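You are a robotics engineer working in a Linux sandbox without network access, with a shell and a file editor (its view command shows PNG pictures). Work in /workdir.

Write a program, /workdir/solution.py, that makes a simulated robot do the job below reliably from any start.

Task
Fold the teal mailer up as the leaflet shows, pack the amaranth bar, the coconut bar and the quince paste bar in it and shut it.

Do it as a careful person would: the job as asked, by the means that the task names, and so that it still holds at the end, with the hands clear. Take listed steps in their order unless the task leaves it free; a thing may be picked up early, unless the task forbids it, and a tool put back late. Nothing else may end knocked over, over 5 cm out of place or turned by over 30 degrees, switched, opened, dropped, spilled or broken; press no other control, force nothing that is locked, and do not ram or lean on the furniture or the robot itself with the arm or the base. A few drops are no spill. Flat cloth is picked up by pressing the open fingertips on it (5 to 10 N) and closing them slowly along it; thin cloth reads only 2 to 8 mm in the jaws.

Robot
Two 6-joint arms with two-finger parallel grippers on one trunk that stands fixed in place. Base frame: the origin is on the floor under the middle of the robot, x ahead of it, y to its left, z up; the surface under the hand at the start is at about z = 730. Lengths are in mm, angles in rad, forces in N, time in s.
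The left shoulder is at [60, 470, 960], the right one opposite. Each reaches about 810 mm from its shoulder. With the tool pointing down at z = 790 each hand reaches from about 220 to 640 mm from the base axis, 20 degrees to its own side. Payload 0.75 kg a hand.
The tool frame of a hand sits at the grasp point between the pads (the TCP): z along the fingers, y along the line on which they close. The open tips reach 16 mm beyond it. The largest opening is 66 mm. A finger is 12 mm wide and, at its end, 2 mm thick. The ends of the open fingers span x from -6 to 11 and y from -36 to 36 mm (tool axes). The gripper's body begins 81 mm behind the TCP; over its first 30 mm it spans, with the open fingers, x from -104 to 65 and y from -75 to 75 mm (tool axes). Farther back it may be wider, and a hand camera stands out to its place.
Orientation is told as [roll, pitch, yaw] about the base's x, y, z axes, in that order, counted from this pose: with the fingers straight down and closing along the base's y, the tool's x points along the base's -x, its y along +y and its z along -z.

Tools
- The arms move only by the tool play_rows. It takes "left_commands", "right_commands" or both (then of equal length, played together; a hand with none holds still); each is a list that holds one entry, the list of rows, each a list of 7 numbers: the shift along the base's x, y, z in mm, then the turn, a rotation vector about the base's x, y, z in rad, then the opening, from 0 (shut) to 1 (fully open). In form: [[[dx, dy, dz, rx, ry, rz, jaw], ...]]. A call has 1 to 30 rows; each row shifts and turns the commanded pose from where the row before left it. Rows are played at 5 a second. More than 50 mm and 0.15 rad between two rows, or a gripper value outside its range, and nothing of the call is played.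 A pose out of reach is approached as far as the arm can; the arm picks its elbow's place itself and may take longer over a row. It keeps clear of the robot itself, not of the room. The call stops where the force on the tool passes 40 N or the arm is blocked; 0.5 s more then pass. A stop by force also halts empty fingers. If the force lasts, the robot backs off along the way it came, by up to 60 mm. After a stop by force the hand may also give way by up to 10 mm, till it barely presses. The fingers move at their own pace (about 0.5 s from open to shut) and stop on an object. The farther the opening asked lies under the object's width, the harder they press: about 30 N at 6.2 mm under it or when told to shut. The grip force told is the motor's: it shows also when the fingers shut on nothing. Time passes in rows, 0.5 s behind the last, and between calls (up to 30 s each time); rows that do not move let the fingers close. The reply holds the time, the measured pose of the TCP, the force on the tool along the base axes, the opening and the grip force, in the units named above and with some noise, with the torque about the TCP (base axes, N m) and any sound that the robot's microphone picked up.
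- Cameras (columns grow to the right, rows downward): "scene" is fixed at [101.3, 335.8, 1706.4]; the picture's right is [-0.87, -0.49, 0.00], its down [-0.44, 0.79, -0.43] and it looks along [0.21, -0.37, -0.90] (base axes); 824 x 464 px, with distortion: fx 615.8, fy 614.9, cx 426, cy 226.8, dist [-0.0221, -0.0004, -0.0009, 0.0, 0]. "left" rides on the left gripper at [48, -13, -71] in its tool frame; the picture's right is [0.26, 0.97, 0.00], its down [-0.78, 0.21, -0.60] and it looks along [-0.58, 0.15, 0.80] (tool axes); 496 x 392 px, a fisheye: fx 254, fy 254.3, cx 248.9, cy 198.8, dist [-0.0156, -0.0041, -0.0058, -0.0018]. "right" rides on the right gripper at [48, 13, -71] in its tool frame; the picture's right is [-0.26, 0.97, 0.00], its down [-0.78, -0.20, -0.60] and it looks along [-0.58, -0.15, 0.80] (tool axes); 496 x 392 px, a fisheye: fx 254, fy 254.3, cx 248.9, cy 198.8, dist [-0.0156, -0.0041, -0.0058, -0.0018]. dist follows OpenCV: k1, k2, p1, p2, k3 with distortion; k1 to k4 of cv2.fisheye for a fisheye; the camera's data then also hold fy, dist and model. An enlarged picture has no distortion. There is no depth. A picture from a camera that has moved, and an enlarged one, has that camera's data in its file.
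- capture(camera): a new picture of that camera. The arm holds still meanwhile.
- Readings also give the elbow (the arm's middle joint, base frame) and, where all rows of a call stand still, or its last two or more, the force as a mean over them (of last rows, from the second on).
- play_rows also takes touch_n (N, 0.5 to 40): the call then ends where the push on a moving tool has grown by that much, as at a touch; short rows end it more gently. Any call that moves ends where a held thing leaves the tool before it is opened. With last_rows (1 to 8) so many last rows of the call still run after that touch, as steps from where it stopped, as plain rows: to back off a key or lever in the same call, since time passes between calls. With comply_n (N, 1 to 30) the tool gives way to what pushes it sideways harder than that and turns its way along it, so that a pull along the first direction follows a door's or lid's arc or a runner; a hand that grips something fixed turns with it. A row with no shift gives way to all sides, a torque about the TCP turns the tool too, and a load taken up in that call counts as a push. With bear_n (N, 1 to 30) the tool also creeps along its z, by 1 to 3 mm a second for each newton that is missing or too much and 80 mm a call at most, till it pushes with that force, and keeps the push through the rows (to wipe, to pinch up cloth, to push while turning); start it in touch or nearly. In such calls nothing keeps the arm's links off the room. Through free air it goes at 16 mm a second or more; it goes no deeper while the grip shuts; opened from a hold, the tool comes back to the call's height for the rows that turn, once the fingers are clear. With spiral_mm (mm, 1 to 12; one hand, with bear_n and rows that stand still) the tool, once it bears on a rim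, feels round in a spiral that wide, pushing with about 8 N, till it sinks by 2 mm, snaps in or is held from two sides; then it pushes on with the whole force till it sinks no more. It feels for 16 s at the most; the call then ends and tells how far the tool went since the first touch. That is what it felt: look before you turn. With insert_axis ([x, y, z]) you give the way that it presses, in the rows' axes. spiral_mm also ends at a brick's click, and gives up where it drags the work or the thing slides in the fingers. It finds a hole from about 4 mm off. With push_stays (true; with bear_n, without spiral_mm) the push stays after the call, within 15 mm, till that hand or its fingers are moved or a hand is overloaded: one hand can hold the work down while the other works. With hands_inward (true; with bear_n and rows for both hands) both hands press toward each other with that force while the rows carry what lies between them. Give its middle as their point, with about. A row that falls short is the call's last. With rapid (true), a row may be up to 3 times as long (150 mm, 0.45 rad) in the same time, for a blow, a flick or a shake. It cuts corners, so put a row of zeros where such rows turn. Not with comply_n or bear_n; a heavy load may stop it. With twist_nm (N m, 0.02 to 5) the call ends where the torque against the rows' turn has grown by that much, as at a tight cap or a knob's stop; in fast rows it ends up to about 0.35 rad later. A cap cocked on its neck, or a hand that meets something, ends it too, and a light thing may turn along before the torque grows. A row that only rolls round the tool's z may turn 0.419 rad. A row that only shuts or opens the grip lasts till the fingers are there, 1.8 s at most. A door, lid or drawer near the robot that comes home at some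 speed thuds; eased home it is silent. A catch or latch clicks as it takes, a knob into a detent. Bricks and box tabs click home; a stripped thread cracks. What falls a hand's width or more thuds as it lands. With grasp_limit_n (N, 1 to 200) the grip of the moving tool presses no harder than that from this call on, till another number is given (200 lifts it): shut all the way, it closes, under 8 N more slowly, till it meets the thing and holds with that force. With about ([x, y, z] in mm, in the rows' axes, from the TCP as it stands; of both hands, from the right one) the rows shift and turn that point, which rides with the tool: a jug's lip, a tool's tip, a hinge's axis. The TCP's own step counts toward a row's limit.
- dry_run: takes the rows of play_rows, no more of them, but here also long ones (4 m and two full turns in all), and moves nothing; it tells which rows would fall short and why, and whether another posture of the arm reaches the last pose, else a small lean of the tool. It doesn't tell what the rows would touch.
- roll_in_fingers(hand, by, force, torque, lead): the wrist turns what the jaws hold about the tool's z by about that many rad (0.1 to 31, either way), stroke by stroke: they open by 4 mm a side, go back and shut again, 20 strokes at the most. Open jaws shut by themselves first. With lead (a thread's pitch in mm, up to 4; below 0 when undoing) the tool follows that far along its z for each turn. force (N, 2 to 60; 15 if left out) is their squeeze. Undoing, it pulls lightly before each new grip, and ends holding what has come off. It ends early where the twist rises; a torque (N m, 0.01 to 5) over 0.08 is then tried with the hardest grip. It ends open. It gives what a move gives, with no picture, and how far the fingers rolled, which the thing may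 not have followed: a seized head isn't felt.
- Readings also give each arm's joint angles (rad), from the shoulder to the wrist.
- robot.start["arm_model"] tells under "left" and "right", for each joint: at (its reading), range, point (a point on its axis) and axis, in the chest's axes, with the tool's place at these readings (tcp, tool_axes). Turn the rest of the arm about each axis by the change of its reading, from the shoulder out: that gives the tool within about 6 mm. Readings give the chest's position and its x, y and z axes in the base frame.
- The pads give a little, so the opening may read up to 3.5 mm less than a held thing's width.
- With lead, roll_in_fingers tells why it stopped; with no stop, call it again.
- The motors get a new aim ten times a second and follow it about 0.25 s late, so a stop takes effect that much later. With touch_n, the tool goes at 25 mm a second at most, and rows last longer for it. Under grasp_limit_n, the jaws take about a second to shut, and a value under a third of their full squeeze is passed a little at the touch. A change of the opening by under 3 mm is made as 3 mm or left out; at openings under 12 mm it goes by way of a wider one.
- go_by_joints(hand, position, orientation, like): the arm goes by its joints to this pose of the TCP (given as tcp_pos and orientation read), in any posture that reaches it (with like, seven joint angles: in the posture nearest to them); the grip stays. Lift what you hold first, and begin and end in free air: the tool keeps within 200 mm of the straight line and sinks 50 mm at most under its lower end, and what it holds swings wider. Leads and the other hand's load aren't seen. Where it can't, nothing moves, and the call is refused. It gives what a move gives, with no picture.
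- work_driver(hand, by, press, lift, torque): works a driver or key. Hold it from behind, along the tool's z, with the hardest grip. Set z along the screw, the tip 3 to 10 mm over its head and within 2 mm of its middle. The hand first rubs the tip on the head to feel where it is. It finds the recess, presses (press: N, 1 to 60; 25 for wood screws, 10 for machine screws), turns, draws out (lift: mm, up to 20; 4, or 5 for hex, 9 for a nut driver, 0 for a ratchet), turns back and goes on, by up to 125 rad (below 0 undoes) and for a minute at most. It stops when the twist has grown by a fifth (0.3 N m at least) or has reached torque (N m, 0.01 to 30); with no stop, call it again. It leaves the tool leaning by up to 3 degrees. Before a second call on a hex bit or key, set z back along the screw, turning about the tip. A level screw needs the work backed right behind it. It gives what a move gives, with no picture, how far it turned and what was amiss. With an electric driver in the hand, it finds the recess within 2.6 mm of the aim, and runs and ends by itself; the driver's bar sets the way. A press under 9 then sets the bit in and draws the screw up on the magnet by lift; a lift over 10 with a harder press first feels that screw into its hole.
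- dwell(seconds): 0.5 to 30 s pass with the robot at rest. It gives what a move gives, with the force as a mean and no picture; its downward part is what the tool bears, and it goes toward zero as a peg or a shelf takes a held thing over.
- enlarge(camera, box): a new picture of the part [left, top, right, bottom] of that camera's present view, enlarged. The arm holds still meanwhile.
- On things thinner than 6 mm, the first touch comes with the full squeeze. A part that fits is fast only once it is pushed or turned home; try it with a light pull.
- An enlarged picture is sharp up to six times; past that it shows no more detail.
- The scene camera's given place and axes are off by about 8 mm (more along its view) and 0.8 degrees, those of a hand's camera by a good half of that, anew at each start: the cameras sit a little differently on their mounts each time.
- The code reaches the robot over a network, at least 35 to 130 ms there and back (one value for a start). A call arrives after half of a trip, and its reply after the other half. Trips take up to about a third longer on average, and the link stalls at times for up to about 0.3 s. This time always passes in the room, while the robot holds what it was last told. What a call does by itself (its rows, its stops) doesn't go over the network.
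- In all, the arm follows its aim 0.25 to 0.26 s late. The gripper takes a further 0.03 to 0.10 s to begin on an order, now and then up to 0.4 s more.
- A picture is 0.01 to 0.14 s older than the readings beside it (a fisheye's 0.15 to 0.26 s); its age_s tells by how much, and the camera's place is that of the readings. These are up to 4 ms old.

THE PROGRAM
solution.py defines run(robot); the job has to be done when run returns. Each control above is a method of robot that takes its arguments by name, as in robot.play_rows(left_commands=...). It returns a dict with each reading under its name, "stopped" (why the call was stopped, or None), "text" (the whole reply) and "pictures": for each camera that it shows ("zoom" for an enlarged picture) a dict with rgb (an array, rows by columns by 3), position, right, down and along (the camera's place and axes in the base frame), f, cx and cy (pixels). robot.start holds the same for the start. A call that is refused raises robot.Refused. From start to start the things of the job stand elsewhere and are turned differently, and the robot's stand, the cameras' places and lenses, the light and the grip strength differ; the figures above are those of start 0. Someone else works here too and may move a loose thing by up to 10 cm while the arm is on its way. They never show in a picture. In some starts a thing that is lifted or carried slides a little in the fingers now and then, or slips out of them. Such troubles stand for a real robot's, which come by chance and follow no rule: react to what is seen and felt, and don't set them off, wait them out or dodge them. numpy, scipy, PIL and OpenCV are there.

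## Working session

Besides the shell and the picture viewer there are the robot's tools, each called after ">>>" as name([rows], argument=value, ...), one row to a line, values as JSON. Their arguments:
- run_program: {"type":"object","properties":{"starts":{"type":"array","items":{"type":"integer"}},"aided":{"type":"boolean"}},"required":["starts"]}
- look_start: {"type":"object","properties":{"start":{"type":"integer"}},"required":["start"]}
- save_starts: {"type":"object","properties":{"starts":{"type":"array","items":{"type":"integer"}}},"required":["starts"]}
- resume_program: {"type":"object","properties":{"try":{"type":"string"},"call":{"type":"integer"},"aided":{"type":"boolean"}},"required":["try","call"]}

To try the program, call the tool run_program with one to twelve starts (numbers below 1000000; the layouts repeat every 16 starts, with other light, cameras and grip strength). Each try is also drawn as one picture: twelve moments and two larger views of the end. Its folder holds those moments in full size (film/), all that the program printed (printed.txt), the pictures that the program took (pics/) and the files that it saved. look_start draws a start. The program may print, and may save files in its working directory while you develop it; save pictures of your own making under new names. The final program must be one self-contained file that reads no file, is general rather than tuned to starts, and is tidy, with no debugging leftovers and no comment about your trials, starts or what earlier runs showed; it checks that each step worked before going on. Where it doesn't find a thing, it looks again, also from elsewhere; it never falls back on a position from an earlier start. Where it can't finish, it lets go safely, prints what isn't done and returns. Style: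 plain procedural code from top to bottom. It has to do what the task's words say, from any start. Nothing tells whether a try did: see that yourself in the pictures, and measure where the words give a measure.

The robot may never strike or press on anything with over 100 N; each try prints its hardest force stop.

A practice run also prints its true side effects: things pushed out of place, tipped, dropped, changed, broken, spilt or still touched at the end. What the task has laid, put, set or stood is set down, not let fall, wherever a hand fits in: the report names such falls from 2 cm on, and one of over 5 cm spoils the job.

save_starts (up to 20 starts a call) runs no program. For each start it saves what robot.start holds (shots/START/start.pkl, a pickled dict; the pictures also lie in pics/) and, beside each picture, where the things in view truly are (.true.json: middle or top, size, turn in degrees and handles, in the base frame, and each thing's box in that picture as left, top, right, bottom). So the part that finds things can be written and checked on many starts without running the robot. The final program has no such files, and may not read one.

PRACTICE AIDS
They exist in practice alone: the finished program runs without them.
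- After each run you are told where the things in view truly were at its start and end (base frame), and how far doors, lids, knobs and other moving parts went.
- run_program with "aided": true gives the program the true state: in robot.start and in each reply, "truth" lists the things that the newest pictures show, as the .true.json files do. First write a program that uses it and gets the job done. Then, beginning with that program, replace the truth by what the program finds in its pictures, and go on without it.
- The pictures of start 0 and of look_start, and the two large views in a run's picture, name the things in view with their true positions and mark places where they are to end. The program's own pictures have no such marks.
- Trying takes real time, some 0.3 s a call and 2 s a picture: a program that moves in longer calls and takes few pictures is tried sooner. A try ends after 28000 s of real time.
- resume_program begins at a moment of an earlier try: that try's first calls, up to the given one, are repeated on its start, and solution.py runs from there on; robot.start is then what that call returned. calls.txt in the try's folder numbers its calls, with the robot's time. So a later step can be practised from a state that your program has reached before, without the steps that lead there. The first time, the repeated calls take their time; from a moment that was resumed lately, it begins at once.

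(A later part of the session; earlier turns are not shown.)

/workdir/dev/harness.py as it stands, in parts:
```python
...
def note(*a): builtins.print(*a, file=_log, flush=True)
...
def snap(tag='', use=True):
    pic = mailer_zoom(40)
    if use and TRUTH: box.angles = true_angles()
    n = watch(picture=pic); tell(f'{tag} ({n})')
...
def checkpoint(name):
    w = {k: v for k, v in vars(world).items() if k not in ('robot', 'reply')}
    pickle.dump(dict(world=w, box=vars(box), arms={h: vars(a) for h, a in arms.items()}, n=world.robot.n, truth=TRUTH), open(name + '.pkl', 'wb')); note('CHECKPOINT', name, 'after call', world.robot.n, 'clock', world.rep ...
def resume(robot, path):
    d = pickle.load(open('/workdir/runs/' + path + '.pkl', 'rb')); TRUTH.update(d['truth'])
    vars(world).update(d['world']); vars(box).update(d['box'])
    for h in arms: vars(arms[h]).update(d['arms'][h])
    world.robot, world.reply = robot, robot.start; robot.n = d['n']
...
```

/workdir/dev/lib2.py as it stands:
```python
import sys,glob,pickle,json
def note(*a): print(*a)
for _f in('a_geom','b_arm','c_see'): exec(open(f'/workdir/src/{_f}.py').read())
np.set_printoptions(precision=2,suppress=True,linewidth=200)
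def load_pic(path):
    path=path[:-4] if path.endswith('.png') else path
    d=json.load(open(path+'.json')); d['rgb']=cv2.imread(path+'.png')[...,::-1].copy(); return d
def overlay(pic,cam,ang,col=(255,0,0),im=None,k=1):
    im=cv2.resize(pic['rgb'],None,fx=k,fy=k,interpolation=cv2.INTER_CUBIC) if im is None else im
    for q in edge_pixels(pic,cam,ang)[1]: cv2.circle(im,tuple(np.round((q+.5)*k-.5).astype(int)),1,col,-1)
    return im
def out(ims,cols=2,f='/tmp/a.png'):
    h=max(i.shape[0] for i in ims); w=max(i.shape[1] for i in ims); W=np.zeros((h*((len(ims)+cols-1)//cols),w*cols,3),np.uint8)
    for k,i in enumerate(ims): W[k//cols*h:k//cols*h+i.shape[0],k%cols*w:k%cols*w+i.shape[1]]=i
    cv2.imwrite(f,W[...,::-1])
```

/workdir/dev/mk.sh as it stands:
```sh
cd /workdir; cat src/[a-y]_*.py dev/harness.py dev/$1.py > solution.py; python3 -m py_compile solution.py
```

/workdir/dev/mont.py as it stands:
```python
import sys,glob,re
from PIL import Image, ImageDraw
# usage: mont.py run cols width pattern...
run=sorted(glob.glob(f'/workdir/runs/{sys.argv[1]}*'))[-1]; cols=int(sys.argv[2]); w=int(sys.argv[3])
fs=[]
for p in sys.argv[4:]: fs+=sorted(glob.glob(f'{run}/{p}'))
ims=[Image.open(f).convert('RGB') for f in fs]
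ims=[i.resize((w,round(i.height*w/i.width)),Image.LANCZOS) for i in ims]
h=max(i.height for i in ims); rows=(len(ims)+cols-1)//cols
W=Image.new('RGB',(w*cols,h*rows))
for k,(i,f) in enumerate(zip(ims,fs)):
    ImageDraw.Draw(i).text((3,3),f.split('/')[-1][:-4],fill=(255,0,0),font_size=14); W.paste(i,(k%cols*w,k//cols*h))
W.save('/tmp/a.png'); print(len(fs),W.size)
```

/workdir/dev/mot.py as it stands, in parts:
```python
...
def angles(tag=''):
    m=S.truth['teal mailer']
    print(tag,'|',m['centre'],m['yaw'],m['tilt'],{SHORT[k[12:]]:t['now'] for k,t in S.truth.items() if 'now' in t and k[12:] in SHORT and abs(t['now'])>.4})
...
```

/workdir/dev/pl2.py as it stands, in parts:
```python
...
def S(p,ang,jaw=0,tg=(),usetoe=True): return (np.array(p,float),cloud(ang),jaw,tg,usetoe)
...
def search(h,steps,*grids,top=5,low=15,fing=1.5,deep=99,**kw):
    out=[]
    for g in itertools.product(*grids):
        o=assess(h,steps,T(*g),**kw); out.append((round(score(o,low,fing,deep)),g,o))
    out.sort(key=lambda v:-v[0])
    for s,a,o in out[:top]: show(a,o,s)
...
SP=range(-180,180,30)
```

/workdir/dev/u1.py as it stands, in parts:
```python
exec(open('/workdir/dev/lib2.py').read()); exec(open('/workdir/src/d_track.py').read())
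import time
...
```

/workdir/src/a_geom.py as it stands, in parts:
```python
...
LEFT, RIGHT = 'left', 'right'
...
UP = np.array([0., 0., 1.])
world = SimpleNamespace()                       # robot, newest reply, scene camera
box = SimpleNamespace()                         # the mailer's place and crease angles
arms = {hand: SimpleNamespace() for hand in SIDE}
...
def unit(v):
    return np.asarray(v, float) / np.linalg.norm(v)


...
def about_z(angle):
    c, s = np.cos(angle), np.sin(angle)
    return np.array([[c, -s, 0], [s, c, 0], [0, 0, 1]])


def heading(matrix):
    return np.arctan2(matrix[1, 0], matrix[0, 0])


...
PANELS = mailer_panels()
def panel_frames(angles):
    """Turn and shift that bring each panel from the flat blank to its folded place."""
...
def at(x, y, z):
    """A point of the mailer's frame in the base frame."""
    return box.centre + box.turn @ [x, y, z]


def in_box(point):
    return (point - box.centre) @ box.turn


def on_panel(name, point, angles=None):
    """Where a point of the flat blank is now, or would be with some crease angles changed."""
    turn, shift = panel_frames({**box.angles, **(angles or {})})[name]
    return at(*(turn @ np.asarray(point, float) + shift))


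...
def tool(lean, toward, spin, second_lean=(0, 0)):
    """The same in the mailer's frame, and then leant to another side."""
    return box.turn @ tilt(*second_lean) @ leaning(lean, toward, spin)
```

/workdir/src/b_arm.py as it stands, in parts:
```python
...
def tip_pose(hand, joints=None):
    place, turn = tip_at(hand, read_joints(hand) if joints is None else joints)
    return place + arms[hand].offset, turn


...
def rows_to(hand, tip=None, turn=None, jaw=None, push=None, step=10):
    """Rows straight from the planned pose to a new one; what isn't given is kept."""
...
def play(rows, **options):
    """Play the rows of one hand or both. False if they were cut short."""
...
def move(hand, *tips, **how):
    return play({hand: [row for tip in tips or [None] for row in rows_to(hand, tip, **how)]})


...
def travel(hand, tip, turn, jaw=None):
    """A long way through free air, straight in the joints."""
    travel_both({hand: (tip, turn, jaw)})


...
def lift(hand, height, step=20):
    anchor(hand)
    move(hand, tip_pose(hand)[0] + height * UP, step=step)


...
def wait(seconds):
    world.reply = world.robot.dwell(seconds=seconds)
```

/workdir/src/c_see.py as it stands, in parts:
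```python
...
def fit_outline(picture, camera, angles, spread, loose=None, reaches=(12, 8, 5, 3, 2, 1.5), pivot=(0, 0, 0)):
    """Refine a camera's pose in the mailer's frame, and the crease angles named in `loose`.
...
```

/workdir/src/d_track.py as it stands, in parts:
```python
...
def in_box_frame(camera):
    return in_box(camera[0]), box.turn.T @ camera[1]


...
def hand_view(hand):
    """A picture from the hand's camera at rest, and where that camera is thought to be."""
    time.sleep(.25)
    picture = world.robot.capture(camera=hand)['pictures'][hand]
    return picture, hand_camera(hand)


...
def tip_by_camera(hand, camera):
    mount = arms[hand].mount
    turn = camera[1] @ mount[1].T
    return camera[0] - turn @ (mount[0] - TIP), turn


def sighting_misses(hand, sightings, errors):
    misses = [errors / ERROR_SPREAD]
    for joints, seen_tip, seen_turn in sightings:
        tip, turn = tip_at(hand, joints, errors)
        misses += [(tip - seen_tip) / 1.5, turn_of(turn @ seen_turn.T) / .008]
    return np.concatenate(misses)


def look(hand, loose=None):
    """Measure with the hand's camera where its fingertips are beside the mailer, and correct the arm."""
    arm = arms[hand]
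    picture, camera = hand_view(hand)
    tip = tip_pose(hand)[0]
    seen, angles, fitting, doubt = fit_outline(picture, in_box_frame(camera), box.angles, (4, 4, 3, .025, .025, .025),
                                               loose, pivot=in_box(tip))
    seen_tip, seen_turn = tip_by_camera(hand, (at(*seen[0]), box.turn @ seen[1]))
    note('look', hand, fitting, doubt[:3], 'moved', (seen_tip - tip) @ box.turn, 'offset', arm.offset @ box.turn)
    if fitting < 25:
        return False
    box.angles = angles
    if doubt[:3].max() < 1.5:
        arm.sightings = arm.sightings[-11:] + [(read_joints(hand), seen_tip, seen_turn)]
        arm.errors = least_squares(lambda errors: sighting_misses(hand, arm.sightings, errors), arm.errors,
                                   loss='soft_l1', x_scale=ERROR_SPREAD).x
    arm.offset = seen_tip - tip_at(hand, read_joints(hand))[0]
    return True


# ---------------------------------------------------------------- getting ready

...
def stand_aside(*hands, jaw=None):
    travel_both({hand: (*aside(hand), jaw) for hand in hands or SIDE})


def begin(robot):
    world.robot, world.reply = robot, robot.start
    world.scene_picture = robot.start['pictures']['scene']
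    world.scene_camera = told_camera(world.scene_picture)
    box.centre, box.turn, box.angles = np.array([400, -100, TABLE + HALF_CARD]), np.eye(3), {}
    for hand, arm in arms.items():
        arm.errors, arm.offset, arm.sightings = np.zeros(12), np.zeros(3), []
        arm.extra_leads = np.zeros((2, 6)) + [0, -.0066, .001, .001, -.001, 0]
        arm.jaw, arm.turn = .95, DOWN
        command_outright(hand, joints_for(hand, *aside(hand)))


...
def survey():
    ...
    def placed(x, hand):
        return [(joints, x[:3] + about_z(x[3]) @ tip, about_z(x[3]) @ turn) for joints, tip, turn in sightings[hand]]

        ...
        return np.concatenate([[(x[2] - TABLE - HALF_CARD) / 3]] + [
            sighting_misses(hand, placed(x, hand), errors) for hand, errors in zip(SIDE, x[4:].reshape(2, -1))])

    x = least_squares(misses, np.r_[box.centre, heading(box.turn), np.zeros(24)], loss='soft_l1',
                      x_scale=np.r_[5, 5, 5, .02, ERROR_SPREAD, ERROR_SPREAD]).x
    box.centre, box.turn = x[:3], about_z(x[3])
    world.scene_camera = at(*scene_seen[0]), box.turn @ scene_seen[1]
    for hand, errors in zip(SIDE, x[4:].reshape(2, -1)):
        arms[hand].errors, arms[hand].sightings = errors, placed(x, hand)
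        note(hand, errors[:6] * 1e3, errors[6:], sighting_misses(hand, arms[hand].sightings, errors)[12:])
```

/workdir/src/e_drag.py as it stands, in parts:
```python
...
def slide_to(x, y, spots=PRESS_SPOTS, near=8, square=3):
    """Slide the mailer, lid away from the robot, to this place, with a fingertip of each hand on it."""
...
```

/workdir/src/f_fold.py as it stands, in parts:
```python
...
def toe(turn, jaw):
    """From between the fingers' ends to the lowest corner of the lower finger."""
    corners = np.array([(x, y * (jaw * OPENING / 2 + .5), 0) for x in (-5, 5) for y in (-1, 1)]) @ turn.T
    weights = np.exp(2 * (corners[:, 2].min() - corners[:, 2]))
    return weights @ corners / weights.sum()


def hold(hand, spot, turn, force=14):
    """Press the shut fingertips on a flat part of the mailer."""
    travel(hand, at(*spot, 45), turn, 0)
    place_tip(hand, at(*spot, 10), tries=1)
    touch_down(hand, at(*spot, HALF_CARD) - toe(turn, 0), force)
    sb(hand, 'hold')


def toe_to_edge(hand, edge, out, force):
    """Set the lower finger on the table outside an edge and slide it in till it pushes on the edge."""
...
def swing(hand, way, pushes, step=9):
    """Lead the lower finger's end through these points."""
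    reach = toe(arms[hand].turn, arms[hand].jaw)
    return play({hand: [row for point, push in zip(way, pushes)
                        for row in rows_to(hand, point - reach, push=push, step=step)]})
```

View /workdir/start0/pics/000_scene.png

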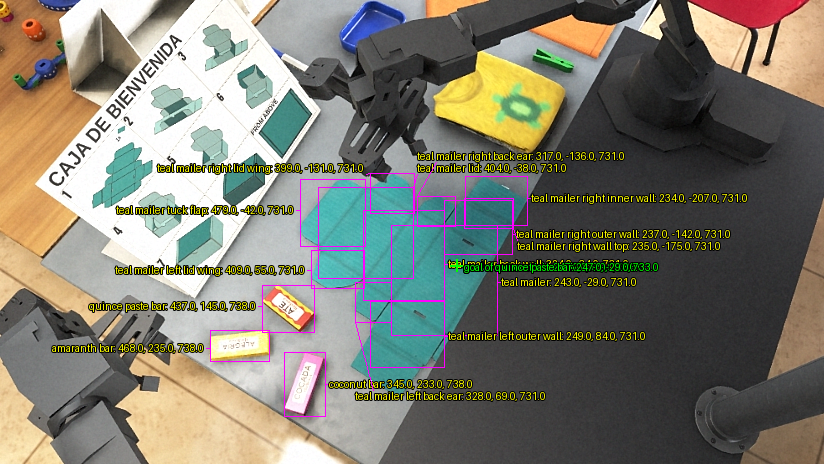

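View /tmp/a.png

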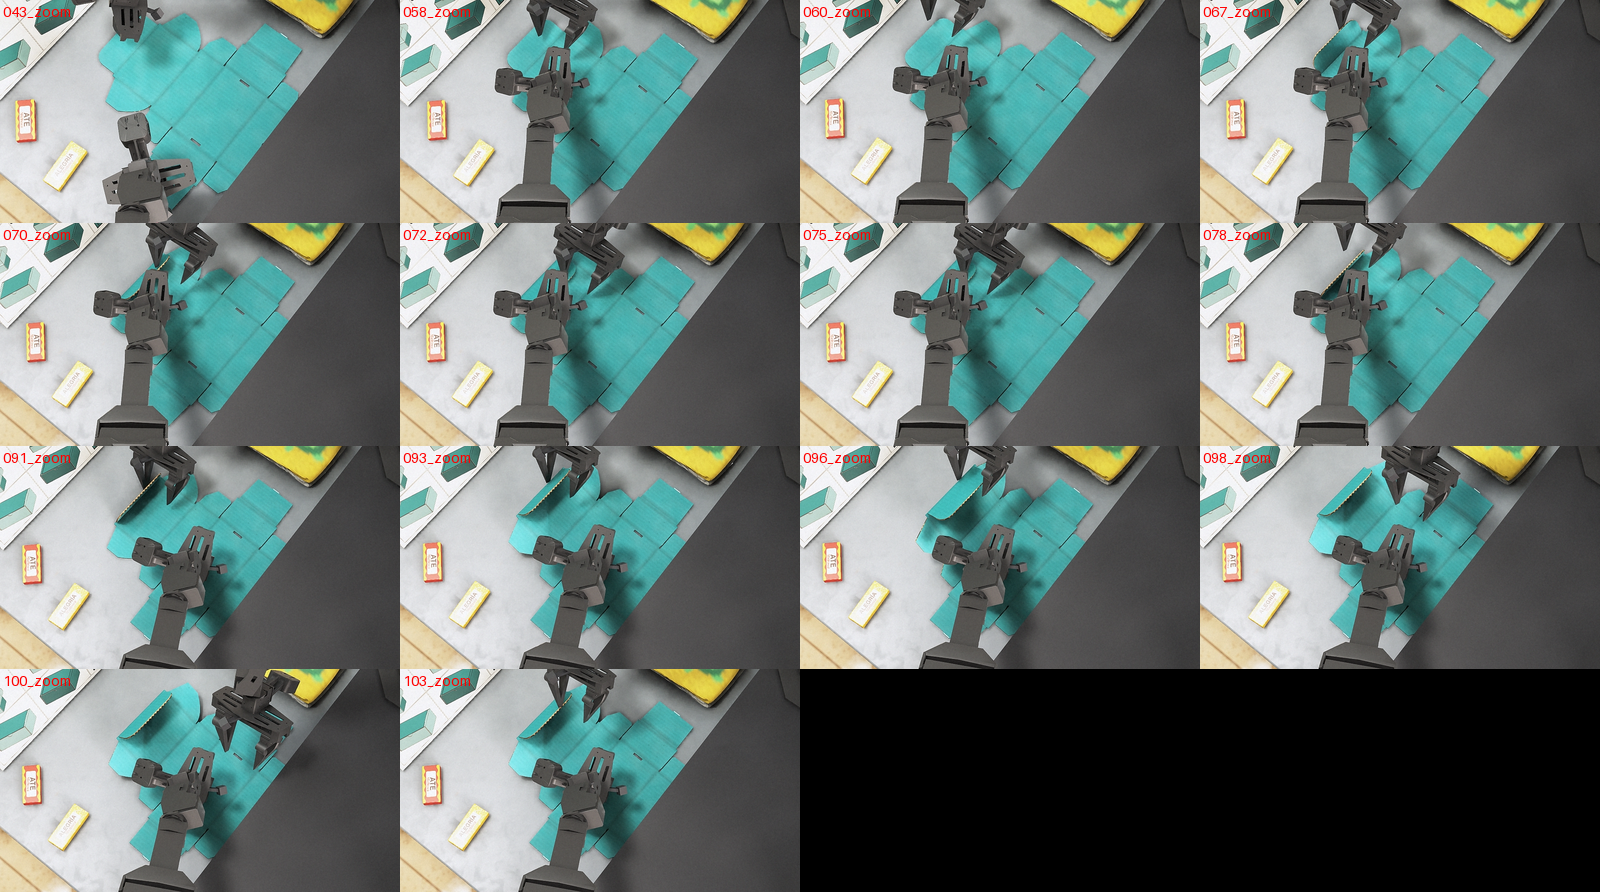

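```bash
cd /workdir; cat >> src/f_fold.py <<'EOF'


def prise(hand, crease, panel, edge, top, force, give=0):
    """Push on a flat panel's edge and carry it up; once it has slipped off, it stays a little raised."""
    out = unit((on_panel(panel, edge) - on_panel(crease, PANELS[crease].pivot + edge * np.abs(PANELS[crease].axis))) * [1, 1, 0])
    toe_to_edge(hand, on_panel(panel, edge), out, force)
    way = [on_panel(panel, edge, {crease: angle}) - give * out for angle in np.linspace(0, top, 7)[1:]]
    swing(hand, way, [-force * out + 1.5 * UP] * 6, 14)
    move(hand, way[-1] + 20 * out - toe(arms[hand].turn, arms[hand].jaw), push=np.zeros(3), step=14)


def behind(hand, panel, edge, angles, depth):
    """Where the lower finger's end is when it lies `depth` behind a panel's edge, and the way it pushes."""
    frame = box.turn @ panel_frames({**box.angles, **angles})[panel][0]
    inward, normal = frame @ np.cross(PANELS[panel].axis, UP), frame[:, 2]
    along = arms[hand].turn[:, 2] - frame @ PANELS[panel].axis * (arms[hand].turn[:, 2] @ frame @ PANELS[panel].axis)
    point = on_panel(panel, edge, angles) + depth * (unit(along) if along @ normal < 0 else inward)
    return np.array([*point[:2], max(point[2], box.centre[2] + 1)]), normal
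EOF
cat > dev/f4.py <<'EOF'

def st(hand, tag, use=False):
    snap(tag, use=use); p = in_box(tip_pose(hand)[0] + toe(arms[hand].turn, arms[hand].jaw)); note('      toe', p, 'F', np.array(world.reply[hand + '_ft_force']) @ box.turn)
def body(robot):
    resume(robot, '026_start15/c2')
    lift(LEFT, 40); hold(LEFT, (-25, -10), tool(25, 180, -30), 14)
    turn = tool(25, 0, 180, (18, 90)); o = toe(turn, 1); edge = np.array([30, 211.4, -1.5])
    travel(RIGHT, at(30, 225, 75) - o, turn, 1); look(RIGHT)
    prise(RIGHT, 'back', 'lid', edge, 38, 4, 1); st(RIGHT, 'prised', True); look(RIGHT)
    out = box.turn[:, 1]; a0 = box.angles['back']; l0 = box.angles['lid']
    p0 = behind(RIGHT, 'lid', edge, {}, 18)[0]
    move(RIGHT, p0 + 14 * out - o, step=14); st(RIGHT, 'ready')
    for A in (np.arange(a0, 25, 5), np.arange(30, 51, 10), np.arange(60, 71, 10)):
        W = [behind(RIGHT, 'lid', edge, {'back': a, 'lid': l0 + min(10, a - a0)}, 18) for a in A]
        swing(RIGHT, [w[0] for w in W], [1.5 * w[1] for w in W], 14); st(RIGHT, 'back')
    W = [behind(RIGHT, 'lid', edge, {'back': a}, 18) for a in (60, 45, 30, 20)]
    swing(RIGHT, [w[0] for w in W], [0 * w[1] for w in W], 25); move(RIGHT, W[-1][0] + 15 * out - o); lift(RIGHT, 80); lift(LEFT, 70); st(RIGHT, 'back done', True)
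    checkpoint('c3')
    stand_aside()
    slide_to(380, -60, [(-178, 0), (178, 0), (-113, 0), (113, 0)])
    stand_aside(); snap('S2'); checkpoint('c4')
    hold(LEFT, (-25, 35), tool(28, 165, -30), 16)
    turn = tool(8, 0, 0, (14, -90)); o = toe(turn, 1); edge = np.array([42, -110.1, -1.5])
    travel(RIGHT, at(42, -120, 45) - o, turn, 1); look(RIGHT)
    prise(RIGHT, 'front', 'front', edge, 48, 11); st(RIGHT, 'prised', True)
    out = -box.turn[:, 1]
    toe_to_edge(RIGHT, on_panel('front', edge), out, 4)
    for A in (np.arange(10, 61, 10), np.arange(70, 121, 10), np.arange(130, 181, 10)):
        rows = []
        for a in A:
            turn = tool(8, 0, 0, (np.interp(a, [60, 170], [14, 24]), -90))
            p, n = behind(RIGHT, 'front', edge, {'front': a}, 12)
            rows += rows_to(RIGHT, p + 3 * UP * (a > 170) - toe(turn, 1), turn, push=4 * n, step=9)
        play({RIGHT: rows}); st(RIGHT, 'front')
    wait(3)
    W = [behind(RIGHT, 'front', edge + (0, 0, -2), {'front': a}, 10) for a in np.arange(170, 69, -15)]
    swing(RIGHT, [w[0] for w in W], [0 * w[1] for w in W], 14); lift(RIGHT, 40); st(RIGHT, 'front done', True)
    checkpoint('c5')
EOF
sh dev/mk.sh f4
```

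```text
(no output)
```

>>> resume_program(try="026_start15", call=67, aided=true)

```text
start 15: the program ran to its end; ended at 149 s after 28 calls; force stops 0; side effects: none; picture: runs/027_start15/film.png
truly, at the start (base frame, mm): teal mailer middle [295.0, -44.0, 731.0], turned -120.0 degrees; amaranth bar middle [446.0, 205.0, 738.0], turned -85.0 degrees; teal mailer inside top [299.0, -46.0, 733.0], turned -120.0 degrees; coconut bar middle [249.0, 225.0, 738.0], turned -98.0 degrees; quince paste bar middle [563.0, 185.0, 738.0], turned 134.0 degrees; teal mailer front wall middle [225.0, -5.0, 731.0], turned to 0.0 degrees (shut 90.0, open 0.0); teal mailer back wall middle [366.0, -85.0, 731.0], turned to -0.0 degrees (shut 90.0, open 0.0); teal mailer left outer wall middle [351.0, 54.0, 731.0], turned to -0.0 degrees (shut 90.0, open 0.0); teal mailer left inner wall middle [383.0, 110.0, 731.0], turned to -0.0 degrees (shut 90.0, open 0.0); teal mailer left front ear middle [277.0, 84.0, 731.0], turned to -0.0 degrees (shut 90.0, open 0.0); teal mailer right outer wall middle [239.0, -143.0, 731.0], turned to -0.0 degrees (shut 90.0, open 0.0); teal mailer left back ear middle [415.0, 5.0, 731.0], turned to 0.0 degrees (shut 90.0, open 0.0); teal mailer right front ear middle [175.0, -94.0, 731.0], turned to -0.0 degrees (shut 90.0, open 0.0); teal mailer left wall top middle [368.0, 82.0, 731.0], turned to -0.0 degrees (shut 90.0, open 0.0); teal mailer right back ear middle [314.0, -173.0, 731.0], turned to 0.0 degrees (shut 90.0, open 0.0); teal mailer right wall top middle [223.0, -171.0, 731.0], turned to -0.0 degrees (shut 90.0, open 0.0)
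truly, at the end (base frame, mm): teal mailer middle [273.0, -45.0, 731.0], turned -93.0 degrees; amaranth bar middle [446.0, 205.0, 738.0], turned -85.0 degrees; teal mailer inside top [277.0, -45.0, 733.0], turned -93.0 degrees; coconut bar middle [249.0, 225.0, 738.0], turned -98.0 degrees; quince paste bar middle [563.0, 185.0, 738.0], turned 134.0 degrees; folded t-shirt middle [333.0, -385.0, 761.0], turned -89.0 degrees; folded t-shirt middle [325.0, -393.0, 740.0], turned -91.0 degrees; teal mailer right lid wing middle [418.0, -146.0, 779.0], turned to 0.2 degrees (shut 90.0, open 0.0); teal mailer right inner wall middle [264.0, -223.0, 732.0], turned to 0.0 degrees (shut 90.0, open 0.0); teal mailer left inner wall middle [283.0, 132.0, 732.0], turned to 0.0 degrees (shut 90.0, open 0.0); teal mailer right back ear middle [344.0, -152.0, 744.0], turned to 0.1 degrees (shut 90.0, open 0.0); teal mailer right wall top middle [266.0, -191.0, 732.0], turned to 0.0 degrees (shut 90.0, open 0.0); teal mailer left wall top middle [281.0, 100.0, 732.0], turned to -0.0 degrees (shut 90.0, open 0.0); teal mailer left lid wing middle [427.0, 40.0, 779.0], turned to 0.1 degrees (shut 90.0, open 0.0); teal mailer right outer wall middle [267.0, -158.0, 732.0], turned to 0.0 degrees (shut 90.0, open 0.0); teal mailer left back ear middle [355.0, 53.0, 744.0], turned to 0.1 degrees (shut 90.0, open 0.0)
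truly, parts that move: teal mailer front wall turns from 90 (shut) to 0 (open) degrees: 0 at the start, 0 to 0 on the way, 0 at the end; teal mailer back wall turns from 90 (shut) to 0 (open) degrees: -0 at the start, -0 to 68.9 on the way, 25.9 at the end; teal mailer left outer wall turns from 90 (shut) to 0 (open) degrees: -0 at the start, -0 to -0 on the way, 0 at the end; teal mailer left inner wall turns from 90 (shut) to 0 (open) degrees: -0 at the start, -0 to -0 on the way, 0 at the end; teal mailer left front ear turns from 90 (shut) to 0 (open) degrees: -0 at the start, -0 to -0 on the way, 0 at the end; teal mailer right outer wall turns from 90 (shut) to 0 (open) degrees: -0 at the start, -0 to -0 on the way, 0 at the end; teal mailer left back ear turns from 90 (shut) to 0 (open) degrees: 0 at the start, 0 to 0.1 on the way, 0.1 at the end; teal mailer right front ear turns from 90 (shut) to 0 (open) degrees: -0 at the start, -0 to -0 on the way, 0 at the end
```

```bash
cd /workdir; cat runs/027_start15/log.txt | cut -c1-220; python3 dev/mont.py 027 4 400 'pics/*zoom*.png'
```

```text
   hold l tip [-21.9 -12.2   2.8] plan [-21.  -12.4   3.3] F [ 7.7  5.2 15.3] w 0.0
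look right 228 [0.5 0.2 0.5] moved [6.7 3.4 0.3] offset [0.4 0.2 0.1]
[80 t=130] prised (183) | est [275.8 -48.6] -93.4 back=7 tuck=103 lid=-2 | true [275.0, -48.0] -93.0 0 back=7 tuck=103 lid=-2
      toe [ 37.  202.1  96.2] F [ 2.3 -3.5  1. ]
look right 215 [0.5 0.2 0.5] moved [-6.6 -3.5  0.5] offset [ 6.2  2.6 -0.4]
[83 t=133] ready (174) | est [275.7 -48.7] -93.4 back=7 tuck=103 lid=-2 | true [275.0, -48.0] -93.0 0 back=7 tuck=103 lid=-2
      toe [ 30.8 218.7  -0.2] F [ 3.3 -4.8  0.9]
[85 t=135] back (110) | est [275.8 -48.6] -93.4 back=7 tuck=103 lid=-2 | true [275.0, -48.0] -93.0 0 back=23 tuck=103 lid=6
      toe [ 30.3 191.1  57.4] F [-4.4  7.2 -2.2]
[87 t=137] back (111) | est [275.8 -48.5] -93.4 back=7 tuck=103 lid=-2 | true [275.0, -48.0] -93.0 0 back=48 tuck=103 lid=11
      toe [ 30.8 140.9 115.8] F [-2.9  6.2 -0.4]
[89 t=139] back (104) | est [275.7 -48.5] -93.4 back=7 tuck=103 lid=-2 | true [275.0, -48.0] -93.0 0 back=69 tuck=103 lid=10
      toe [ 31.1  91.2 137.8] F [-4.   6.3 -1.8]
[94 t=145] back done (204) | est [273.8 -45.9] -93.5 back=26 tuck=99 | true [273.0, -45.0] -93.0 0 back=26 tuck=99
      toe [ 33.2 215.4 115.2] F [-0.   0.6 -3. ]
CHECKPOINT c3 after call 94 clock 145.3
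Traceback (most recent call last):
  File "solution.py", line 953, in run
    try: body(Spy(robot))
         ~~~~^^^^^^^^^^^^
  File "solution.py", line 978, in body
    slide_to(380, -60, [(-178, 0), (178, 0), (-113, 0), (113, 0)])
    ~~~~~~~~^^^^^^^^^^^^^^^^^^^^^^^^^^^^^^^^^^^^^^^^^^^^^^^^^^^^^^
  File "solution.py", line 848, in slide_to
    raise GiveUp('the mailer lies where the hands can not slide it')
<run_path>.GiveUp: the mailer lies where the hands can not slide it

6 (1600, 446)
```

```bash
cd /workdir; python3 - <<'EOF'
import pickle
for r in ('026_start15','027_start15'):
  for e in pickle.load(open(f'runs/{r}/rec.pkl','rb')):
    k='teal mailer tuck flap'
    print(r[:3],e['n'],e['cam'],k in e['fresh'],e['truth'][k]['now'])
EOF
grep -i tuck runs/027_start15/printed.txt | head; cat runs/027_start15/calls.txt | tail -32 | cut -c1-150
```

```text
026 40 right True 0.0
026 46 scene True 10.1
026 48 scene True 10.1
026 54 scene True 66.1
026 56 scene True 125.4
026 58 scene True 172.0
026 60 scene True 172.0
026 63 scene True 103.7
026 69 right True 103.7
026 74 scene True 103.7
026 76 scene True 103.7
026 78 scene True 103.7
026 80 scene False 103.7
026 82 scene False 103.7
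026 84 scene True 103.4
027 73 right True 103.6
027 80 scene True 103.3
027 81 right True 103.3
027 83 scene True 103.3
027 85 scene True 103.3
027 87 scene True 103.3
027 89 scene True 103.3
027 94 scene True 99.2
64 108.6 s play_rows
65 109.8 s play_rows
66 111.0 s play_rows
67 112.9 s play_rows
68 114.3 s play_rows
69 116.1 s play_rows
70 117.3 s play_rows
71 119.2 s play_rows
72 120.4 s play_rows
73 120.7 s capture
74 122.5 s play_rows
75 123.3 s play_rows
76 124.5 s play_rows
77 125.7 s play_rows
78 128.8 s play_rows
79 129.9 s play_rows
80 130.0 s enlarge
81 130.4 s capture
82 132.8 s play_rows
83 132.9 s enlarge
84 135.0 s play_rows
85 135.1 s enlarge
86 137.0 s play_rows
87 137.1 s enlarge
88 138.6 s play_rows
89 138.7 s enlarge
90 141.1 s play_rows
91 142.1 s play_rows
92 143.7 s play_rows
93 145.3 s play_rows
94 145.4 s enlarge
95 148.8 s play_rows
```

```bash
cd /workdir; python3 - <<'EOF'
s=open('src/d_track.py').read()
a=s.index('def look('); b=s.index('# ---------------------------------------------------------------- getting ready')
s=s[:a]+'''def look(hand, loose=None):
    """Measure with the hand's camera where the mailer lies beside its fingertips, and some crease angles."""
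    picture, camera = hand_view(hand)
    tip = tip_pose(hand)[0]
    seen, angles, fitting, doubt = fit_outline(picture, in_box_frame(camera), box.angles, (5, 5, 2.5, .015, .015, .03),
                                               loose, pivot=in_box(tip))
    seen_tip = tip_by_camera(hand, seen)[0]
    note('look', hand, fitting, doubt[:3], 'moved', seen_tip - in_box(tip), 'offset', arms[hand].offset @ box.turn)
    if fitting < 25:
        return False
    box.angles, box.turn = angles, about_z(heading(camera[1] @ seen[1].T))
    shift = tip - at(*seen_tip)
    box.centre, arms[hand].offset = box.centre + shift * [1, 1, 0], arms[hand].offset - shift * UP
    return True


'''+s[b:]
s=s.replace("arm.errors, arm.offset, arm.sightings = np.zeros(12), np.zeros(3), []","arm.errors, arm.offset = np.zeros(12), np.zeros(3)")
s=s.replace("""        arms[hand].errors, arms[hand].sightings = errors, placed(x, hand)
        note(hand, errors[:6] * 1e3, errors[6:], sighting_misses(hand, arms[hand].sightings, errors)[12:])""","""        arms[hand].errors = errors
        note(hand, errors[:6] * 1e3, errors[6:], sighting_misses(hand, placed(x, hand), errors)[12:])""")
open('src/d_track.py','w').write(s)
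s=open('dev/f4.py').read()
s=s.replace("for a in (60, 45, 30, 20)]","for a in (60, 50, 42)]").replace("move(RIGHT, W[-1][0] + 15 * out - o); lift(RIGHT, 80);","lift(RIGHT, 50);")
s=s.replace("[(-178, 0), (178, 0), (-113, 0), (113, 0)]","[(-178, 30), (178, 30), (-113, 30), (113, 30)]")
open('dev/f4.py','w').write(s)
EOF
sh dev/mk.sh f4
```

```text
(no output)
```

>>> resume_program(try="026_start15", call=67, aided=true)

```text
start 15: the program ran to its end; ended at 207 s after 70 calls; force stops 0; side effects: gift box is still touched; picture: runs/028_start15/film.png
truly, at the start (base frame, mm): teal mailer middle [295.0, -44.0, 731.0], turned -120.0 degrees; amaranth bar middle [446.0, 205.0, 738.0], turned -85.0 degrees; teal mailer inside top [299.0, -46.0, 733.0], turned -120.0 degrees; coconut bar middle [249.0, 225.0, 738.0], turned -98.0 degrees; quince paste bar middle [563.0, 185.0, 738.0], turned 134.0 degrees; teal mailer front wall middle [225.0, -5.0, 731.0], turned to 0.0 degrees (shut 90.0, open 0.0); teal mailer back wall middle [366.0, -85.0, 731.0], turned to -0.0 degrees (shut 90.0, open 0.0); teal mailer left outer wall middle [351.0, 54.0, 731.0], turned to -0.0 degrees (shut 90.0, open 0.0); teal mailer left inner wall middle [383.0, 110.0, 731.0], turned to -0.0 degrees (shut 90.0, open 0.0); teal mailer left front ear middle [277.0, 84.0, 731.0], turned to -0.0 degrees (shut 90.0, open 0.0); teal mailer right outer wall middle [239.0, -143.0, 731.0], turned to -0.0 degrees (shut 90.0, open 0.0); teal mailer left back ear middle [415.0, 5.0, 731.0], turned to 0.0 degrees (shut 90.0, open 0.0); teal mailer right front ear middle [175.0, -94.0, 731.0], turned to -0.0 degrees (shut 90.0, open 0.0); teal mailer left wall top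 middle [368.0, 82.0, 731.0], turned to -0.0 degrees (shut 90.0, open 0.0); teal mailer right back ear middle [314.0, -173.0, 731.0], turned to 0.0 degrees (shut 90.0, open 0.0); teal mailer right wall top middle [223.0, -171.0, 731.0], turned to -0.0 degrees (shut 90.0, open 0.0)
truly, at the end (base frame, mm): teal mailer middle [384.0, -56.0, 731.0], turned -89.0 degrees; amaranth bar middle [446.0, 205.0, 738.0], turned -85.0 degrees; teal mailer inside top [388.0, -56.0, 733.0], turned -89.0 degrees; coconut bar middle [249.0, 225.0, 738.0], turned -98.0 degrees; quince paste bar middle [563.0, 185.0, 738.0], turned 134.0 degrees; teal mailer back wall middle [463.0, -55.0, 744.0], turned to 25.3 degrees (shut 90.0, open 0.0); teal mailer left back ear middle [460.0, 48.0, 744.0], turned to 0.1 degrees (shut 90.0, open 0.0); teal mailer left outer wall middle [383.0, 57.0, 732.0], turned to 0.7 degrees (shut 90.0, open 0.0); teal mailer front wall middle [334.0, -57.0, 761.0], turned to 92.2 degrees (shut 90.0, open 0.0); teal mailer right front ear middle [320.0, -154.0, 760.0], turned to -42.6 degrees (shut 90.0, open 0.0); teal mailer left front ear middle [317.0, 39.0, 760.0], turned to -42.6 degrees (shut 90.0, open 0.0); teal mailer left wall top middle [382.0, 90.0, 732.0], turned to -0.1 degrees (shut 90.0, open 0.0); teal mailer lid middle [535.0, -54.0, 778.0], turned to -0.3 degrees (shut 90.0, open 0.0); teal mailer left lid wing middle [533.0, 40.0, 778.0], turned to 0.1 degrees (shut 90.0, open 0.0); teal mailer right back ear middle [463.0, -157.0, 744.0], turned to 0.1 degrees (shut 90.0, open 0.0); teal mailer right outer wall middle [386.0, -169.0, 732.0], turned to 0.7 degrees (shut 90.0, open 0.0)
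truly, parts that move: teal mailer front wall turns from 90 (shut) to 0 (open) degrees: 0 at the start, 0 to 161.7 on the way, 92.2 at the end; teal mailer back wall turns from 90 (shut) to 0 (open) degrees: -0 at the start, -0 to 68.8 on the way, 25.3 at the end; teal mailer left outer wall turns from 90 (shut) to 0 (open) degrees: -0 at the start, -0 to 0.7 on the way, 0.7 at the end; teal mailer left inner wall turns from 90 (shut) to 0 (open) degrees: -0 at the start, -0 to 0.1 on the way, 0 at the end; teal mailer left front ear turns from 90 (shut) to 0 (open) degrees: -0 at the start, -78.9 to -0 on the way, -42.6 at the end; teal mailer right outer wall turns from 90 (shut) to 0 (open) degrees: -0 at the start, -0 to 0.7 on the way, 0.7 at the end; teal mailer left back ear turns from 90 (shut) to 0 (open) degrees: 0 at the start, 0 to 0.1 on the way, 0.1 at the end; teal mailer right front ear turns from 90 (shut) to 0 (open) degrees: -0 at the start, -78.9 to -0 on the way, -42.6 at the end
```

```bash
cd /workdir; cat runs/028_start15/log.txt | cut -c1-220; python3 dev/mont.py 028 4 400 'pics/*zoom*.png'
```

```text
   hold l tip [-22.  -12.3   2.8] plan [-21.  -12.4   3.3] F [ 7.4  5.2 16.1] w 0.0
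look right 233 [0.5 0.2 0.5] moved [6.8 3.5 0.5] offset [0.4 0.2 0.1]
[80 t=130] prised (182) | est [275.8 -48.5] -93.3 back=7 tuck=103 lid=-2 | true [275.0, -48.0] -93.0 0 back=7 tuck=103 lid=-2
      toe [ 29.7 198.5  98.3] F [ 3.7 -5.5  0.3]
look right 218 [0.5 0.2 0.5] moved [-0.3  0.2  0.1] offset [ 0.4  0.2 -0.1]
[83 t=133] ready (174) | est [275.8 -48.6] -93.3 back=7 tuck=103 lid=-2 | true [275.0, -48.0] -93.0 0 back=7 tuck=103 lid=-2
      toe [ 30.7 220.4   1.2] F [ 4.  -4.2  1.9]
[85 t=135] back (110) | est [275.7 -48.5] -93.3 back=7 tuck=103 lid=-2 | true [275.0, -48.0] -93.0 0 back=22 tuck=103 lid=6
      toe [ 30.1 191.1  57.3] F [-4.8  7.3 -2.7]
[87 t=137] back (111) | est [275.6 -48.4] -93.3 back=7 tuck=103 lid=-2 | true [275.0, -48.0] -93.0 0 back=48 tuck=103 lid=11
      toe [ 30.8 141.  115.3] F [-3.1  7.   0. ]
[89 t=138] back (102) | est [275.7 -48.4] -93.3 back=7 tuck=103 lid=-2 | true [275.0, -48.0] -93.0 0 back=69 tuck=103 lid=10
      toe [ 30.6  91.3 137.2] F [-2.8  5.7 -0.4]
[93 t=143] back done (201) | est [273.6 -45.3] -93.4 back=27 tuck=103 | true [273.0, -45.0] -93.0 0 back=27 tuck=103
      toe [ 34.1 172.2 139.1] F [-0.4  0.7 -2.7]
CHECKPOINT c3 after call 93 clock 143.0
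   dragged l tip [-170.1  129.1    0.9] plan [-178.    30.     1.5] F [-3.4 -7.4  9.1] w 0.0
   way end [-171.2  126.3    0. ]
   dragged r tip [184.  155.2   0.1] plan [178.   30.    1.5] F [ 1.9 -2.9  2.1] w 0.0
   way end [184.2 147.7   0. ]
[100 t=158] aimed 1 1 | est [380. -60.] -90.0 back=27 tuck=103 | true [349.0, -52.0] -97.0 0 back=27 tuck=103
[102 t=158] dragged | est [349.2 -53.2] -97.2 back=27 tuck=103 | true [349.0, -52.0] -97.0 0 back=27 tuck=103
   dragged l tip [-169.5   49.1    1.2] plan [-178.    30.     1.5] F [-4.3 -7.8  7.4] w 0.0
   way end [-177.5   38.9    0. ]
   dragged r tip [179.6  85.9   2.2] plan [178.   30.    1.5] F [ 4.2 -6.   7.2] w 0.0
   way end [175.7  83.4   0. ]
[108 t=167] aimed 1 1 | est [380. -60.] -90.0 back=27 tuck=103 | true [378.0, -59.0] -91.0 0 back=27 tuck=103
[110 t=167] dragged | est [378.3 -60.8] -91.8 back=27 tuck=103 | true [378.0, -59.0] -91.0 0 back=27 tuck=103
[112 t=170] S2 (256) | est [378.3 -60.8] -91.8 back=27 tuck=103 | true [378.0, -59.0] -91.0 0 back=27 tuck=103
CHECKPOINT c4 after call 112 clock 170.3
   hold l tip [-22.1  32.9   2.9] plan [-21.2  32.7   3.8] F [11.6 11.2 17.9] w 0.0
look right 131 [0.8 0.3 0.7] moved [-0.5 -0.2  0.2] offset [ 0.4  0.1 -0. ]
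[124 t=188] prised (209) | est [378.9 -59.9] -90.9 back=25 tuck=103 front=2 | true [379.0, -58.0] -90.0 0 back=25 tuck=103 front=2
      toe [  42.2 -112.5   43.6] F [-3.   1.5 -2.7]
[129 t=195] front (157) | est [382.  -58.9] -90.1 back=25 tuck=103 front=2 | true [382.0, -57.0] -90.0 0 back=25 tuck=103 front=56
      toe [ 38.5 -83.7  42.4] F [ 0.5 -6.  -1.2]
[131 t=198] front (148) | est [382.1 -58.9] -90.1 back=25 tuck=103 front=2 | true [382.0, -57.0] -90.0 0 back=25 tuck=103 front=120
      toe [ 38.7 -27.5  43.4] F [ 1.5 -4.4  4.1]
[133 t=200] front (155) | est [384.5 -58.4] -89.5 back=25 tuck=103 front=2 | true [384.0, -56.0] -89.0 0 back=25 tuck=103 front=158 LFear=-63 RFear=-63
      toe [38.3 -7.9 22.8] F [ 14.  -12.1  28.3]
[137 t=207] front done (175) | est [384.7 -58.1] -89.4 back=25 tuck=103 front=92 LFear=-43 RFear=-43 | true [384.0, -56.0] -89.0 0 back=25 tuck=103 front=92 LFear=-43 RFear=-43
      toe [ 38.6 -63.4  90.2] F [ 0.7 -0.2 -3.7]
CHECKPOINT c5 after call 137 clock 207.1
14 (1600, 892)
```

View /tmp/a.png

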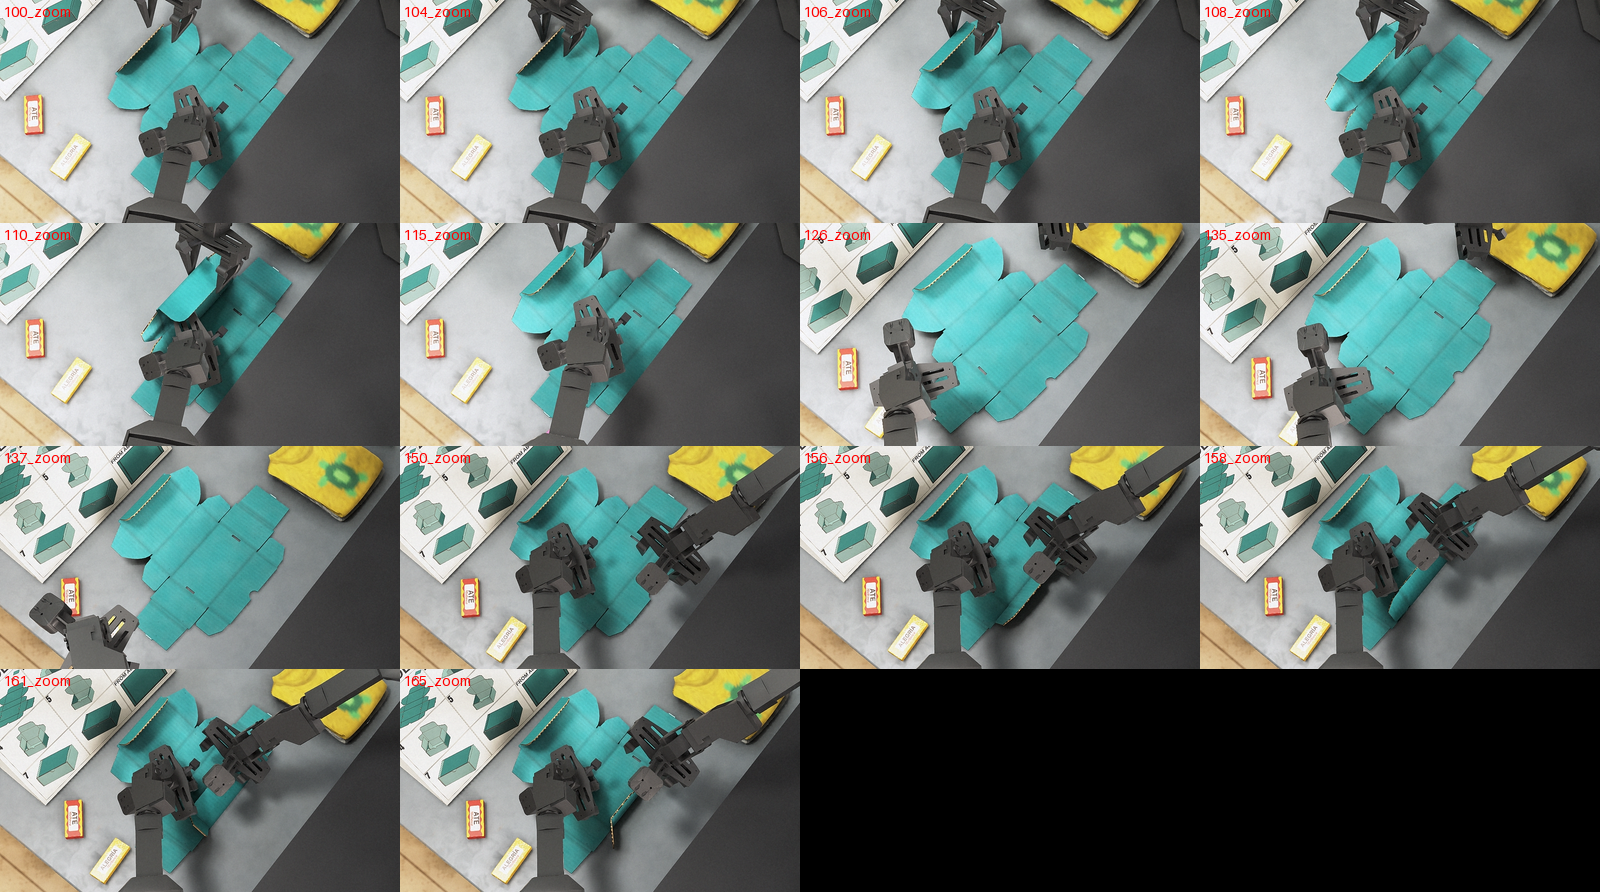

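```bash
cd /workdir; cat > dev/p4.py <<'EOF'
exec(open('/workdir/dev/pl2.py').read())
print('S1 back holder')
for hp in((-25,-10,1.5),(-50,-10,1.5),(-65,-15,1.5)):
    print(hp)
    st=[S(hp,{'tuck':104,'back':a,'lid':11},0,('floor',)) for a in(0,50,70,85,97)]
    search(LEFT,st,(25,32,38),(170,190,210),SP,c=(278,-55),top=3)
print('S2 front holder')
for hp in((-25,35,1.5),(-25,10,1.5),(-40,0,1.5)):
    print(hp)
    st=[S(hp,{'tuck':104,'back':42,'lid':2,'front':a},0,('floor',)) for a in(0,90,140)]
    search(LEFT,st,(22,28),(165,180,200),SP,top=3)
print('S2 back holder')
for hp in((-105,-10,1.5),(-125,-10,1.5),(-135,0,1.5)):
    print(hp)
    st=[S(hp,{'tuck':104,'back':a,'lid':11,'front':90},0,('left outer',)) for a in(40,70,90,110,125,140)]
    search(LEFT,st,(28,35,42),(165,180,200),SP,top=3)
EOF
time python3 dev/p4.py
```

```text
S1 back holder
(-25, -10, 1.5)
-5 (32, 190, 120) body=-4(rail/lid@4) fing=18(lid@4) floor=39 plat=-5 q5=0.2 q2=0.7 q6=2.2 q4=0.8 hand=99 deep=0 ymin=-35 ymax=77
-7 (38, 190, -60) body=-6(rail/lid@4) fing=18(lid@4) floor=25 plat=17 q5=0.18 q2=0.7 q6=0.1 q4=1.7 hand=99 deep=0 ymin=-35 ymax=98
-8 (25, 170, 90) body=-8(wrist/lid@4) fing=11(lid@4) floor=51 plat=-5 q5=0.52 q2=0.75 q6=2.5 q4=0.6 hand=99 deep=0 ymin=-31 ymax=18
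(-50, -10, 1.5)
-4 (38, 190, 30) body=-4(cube/lid@4) fing=14(left wing@4) floor=19 plat=-4 q5=0.21 q2=0.66 q6=1.3 q4=2.0 hand=99 deep=0 ymin=-12 ymax=165
-5 (25, 190, 120) body=-5(rail/lid@4) fing=15(lid@4) floor=52 plat=1 q5=0.31 q2=0.67 q6=1.8 q4=0.4 hand=99 deep=0 ymin=-12 ymax=50
-6 (25, 210, -60) body=-6(housing/left wing@3) fing=20(left outer@4) floor=52 plat=11 q5=0.28 q2=0.67 q6=1.9 q4=0.2 hand=99 deep=0 ymin=-10 ymax=49
(-65, -15, 1.5)
-2 (25, 190, 120) body=-2(rail/lid@4) fing=11(left outer@0) floor=52 plat=0 q5=0.28 q2=0.64 q6=1.9 q4=0.4 hand=99 deep=0 ymin=3 ymax=65
-3 (38, 190, -60) body=-3(rail/left wing@4) fing=7(left outer@0) floor=25 plat=12 q5=0.23 q2=0.64 q6=0.5 q4=2.1 hand=99 deep=0 ymin=5 ymax=138
-4 (25, 210, -60) body=-4(rail/tuck@4) fing=10(left outer@4) floor=52 plat=6 q5=0.24 q2=0.64 q6=1.9 q4=0.2 hand=99 deep=0 ymin=5 ymax=64
S2 front holder
(-25, 35, 1.5)
23 (22, 180, 120) body=25(rail/left front ear@1) fing=10(front@2) floor=59 plat=115 q5=0.82 q2=1.0 q6=1.9 q4=0.3 hand=99 deep=0 ymin=-44 ymax=17
23 (22, 200, -150) body=24(housing/tuck@2) fing=10(back@0) floor=62 plat=142 q5=0.72 q2=0.98 q6=0.2 q4=0.2 hand=99 deep=0 ymin=-47 ymax=15
22 (22, 165, 120) body=22(cube/left wing@0) fing=14(back@2) floor=61 plat=127 q5=0.98 q2=1.06 q6=1.9 q4=0.4 hand=99 deep=0 ymin=-44 ymax=17
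(-25, 10, 1.5)
11 (28, 165, -180) body=18(rail/lid@0) fing=2(front@2) floor=53 plat=144 q5=0.85 q2=0.99 q6=1.0 q4=0.5 hand=99 deep=0 ymin=-44 ymax=11
11 (28, 165, -150) body=12(housing/tuck@0) fing=2(front@2) floor=52 plat=149 q5=0.86 q2=1.0 q6=0.5 q4=0.5 hand=99 deep=0 ymin=-43 ymax=19
10 (22, 165, -180) body=25(rail/left wing@2) fing=1(front@2) floor=62 plat=142 q5=0.93 q2=1.02 q6=0.9 q4=0.4 hand=99 deep=0 ymin=-44 ymax=5
(-40, 0, 1.5)
0 (22, 165, -150) body=20(cube/left front ear@1) fing=-5(front@2) floor=62 plat=136 q5=0.87 q2=0.96 q6=0.4 q4=0.4 hand=99 deep=0 ymin=-32 ymax=30
0 (28, 165, -150) body=19(cube/left front ear@1) fing=-5(front@2) floor=52 plat=139 q5=0.8 q2=0.94 q6=0.6 q4=0.6 hand=99 deep=0 ymin=-28 ymax=34
-1 (22, 180, -120) body=4(housing/tuck@2) fing=-6(front@2) floor=59 plat=137 q5=0.73 q2=0.91 q6=0.1 q4=0.4 hand=99 deep=0 ymin=-29 ymax=32
S2 back holder
(-105, -10, 1.5)
6 (42, 180, 30) body=8(cube/left wing@2) fing=-1(left wing@4) floor=11 plat=111 q5=0.52 q2=0.74 q6=1.5 q4=1.5 hand=99 deep=0 ymin=38 ymax=230
5 (42, 180, -180) body=11(housing/left wing@3) fing=-2(left wing@5) floor=29 plat=113 q5=0.52 q2=0.73 q6=2.1 q4=1.4 hand=99 deep=0 ymin=38 ymax=159
4 (42, 180, 60) body=4(rail/left wing@4) fing=5(left wing@4) floor=19 plat=78 q5=0.52 q2=0.74 q6=2.1 q4=1.5 hand=99 deep=0 ymin=40 ymax=186
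(-125, -10, 1.5)
23 (42, 180, -180) body=24(housing/left wing@3) fing=10(left top@5) floor=29 plat=113 q5=0.54 q2=0.71 q6=2.2 q4=1.5 hand=99 deep=0 ymin=58 ymax=179
15 (42, 165, 150) body=15(rail/left wing@2) fing=8(left top@0) floor=26 plat=125 q5=0.73 q2=0.77 q6=2.4 q4=1.2 hand=99 deep=0 ymin=58 ymax=182
14 (35, 180, -180) body=14(housing/left wing@3) fing=9(left wing@5) floor=41 plat=113 q5=0.48 q2=0.7 q6=1.8 q4=1.1 hand=99 deep=0 ymin=57 ymax=161
(-135, 0, 1.5)
16 (35, 180, -180) body=16(housing/left wing@2) fing=5(left top@5) floor=41 plat=123 q5=0.5 q2=0.7 q6=1.8 q4=1.1 hand=99 deep=0 ymin=67 ymax=171
14 (35, 165, 150) body=14(rail/left wing@1) fing=4(left top@5) floor=38 plat=132 q5=0.7 q2=0.75 q6=2.2 q4=1.0 hand=99 deep=0 ymin=68 ymax=174
14 (35, 180, 30) body=18(cube/left wing@2) fing=4(left top@5) floor=30 plat=121 q5=0.5 q2=0.7 q6=1.8 q4=1.1 hand=99 deep=0 ymin=67 ymax=237
real	0m16.758s
user	0m14.939s
sys	0m1.772s
```

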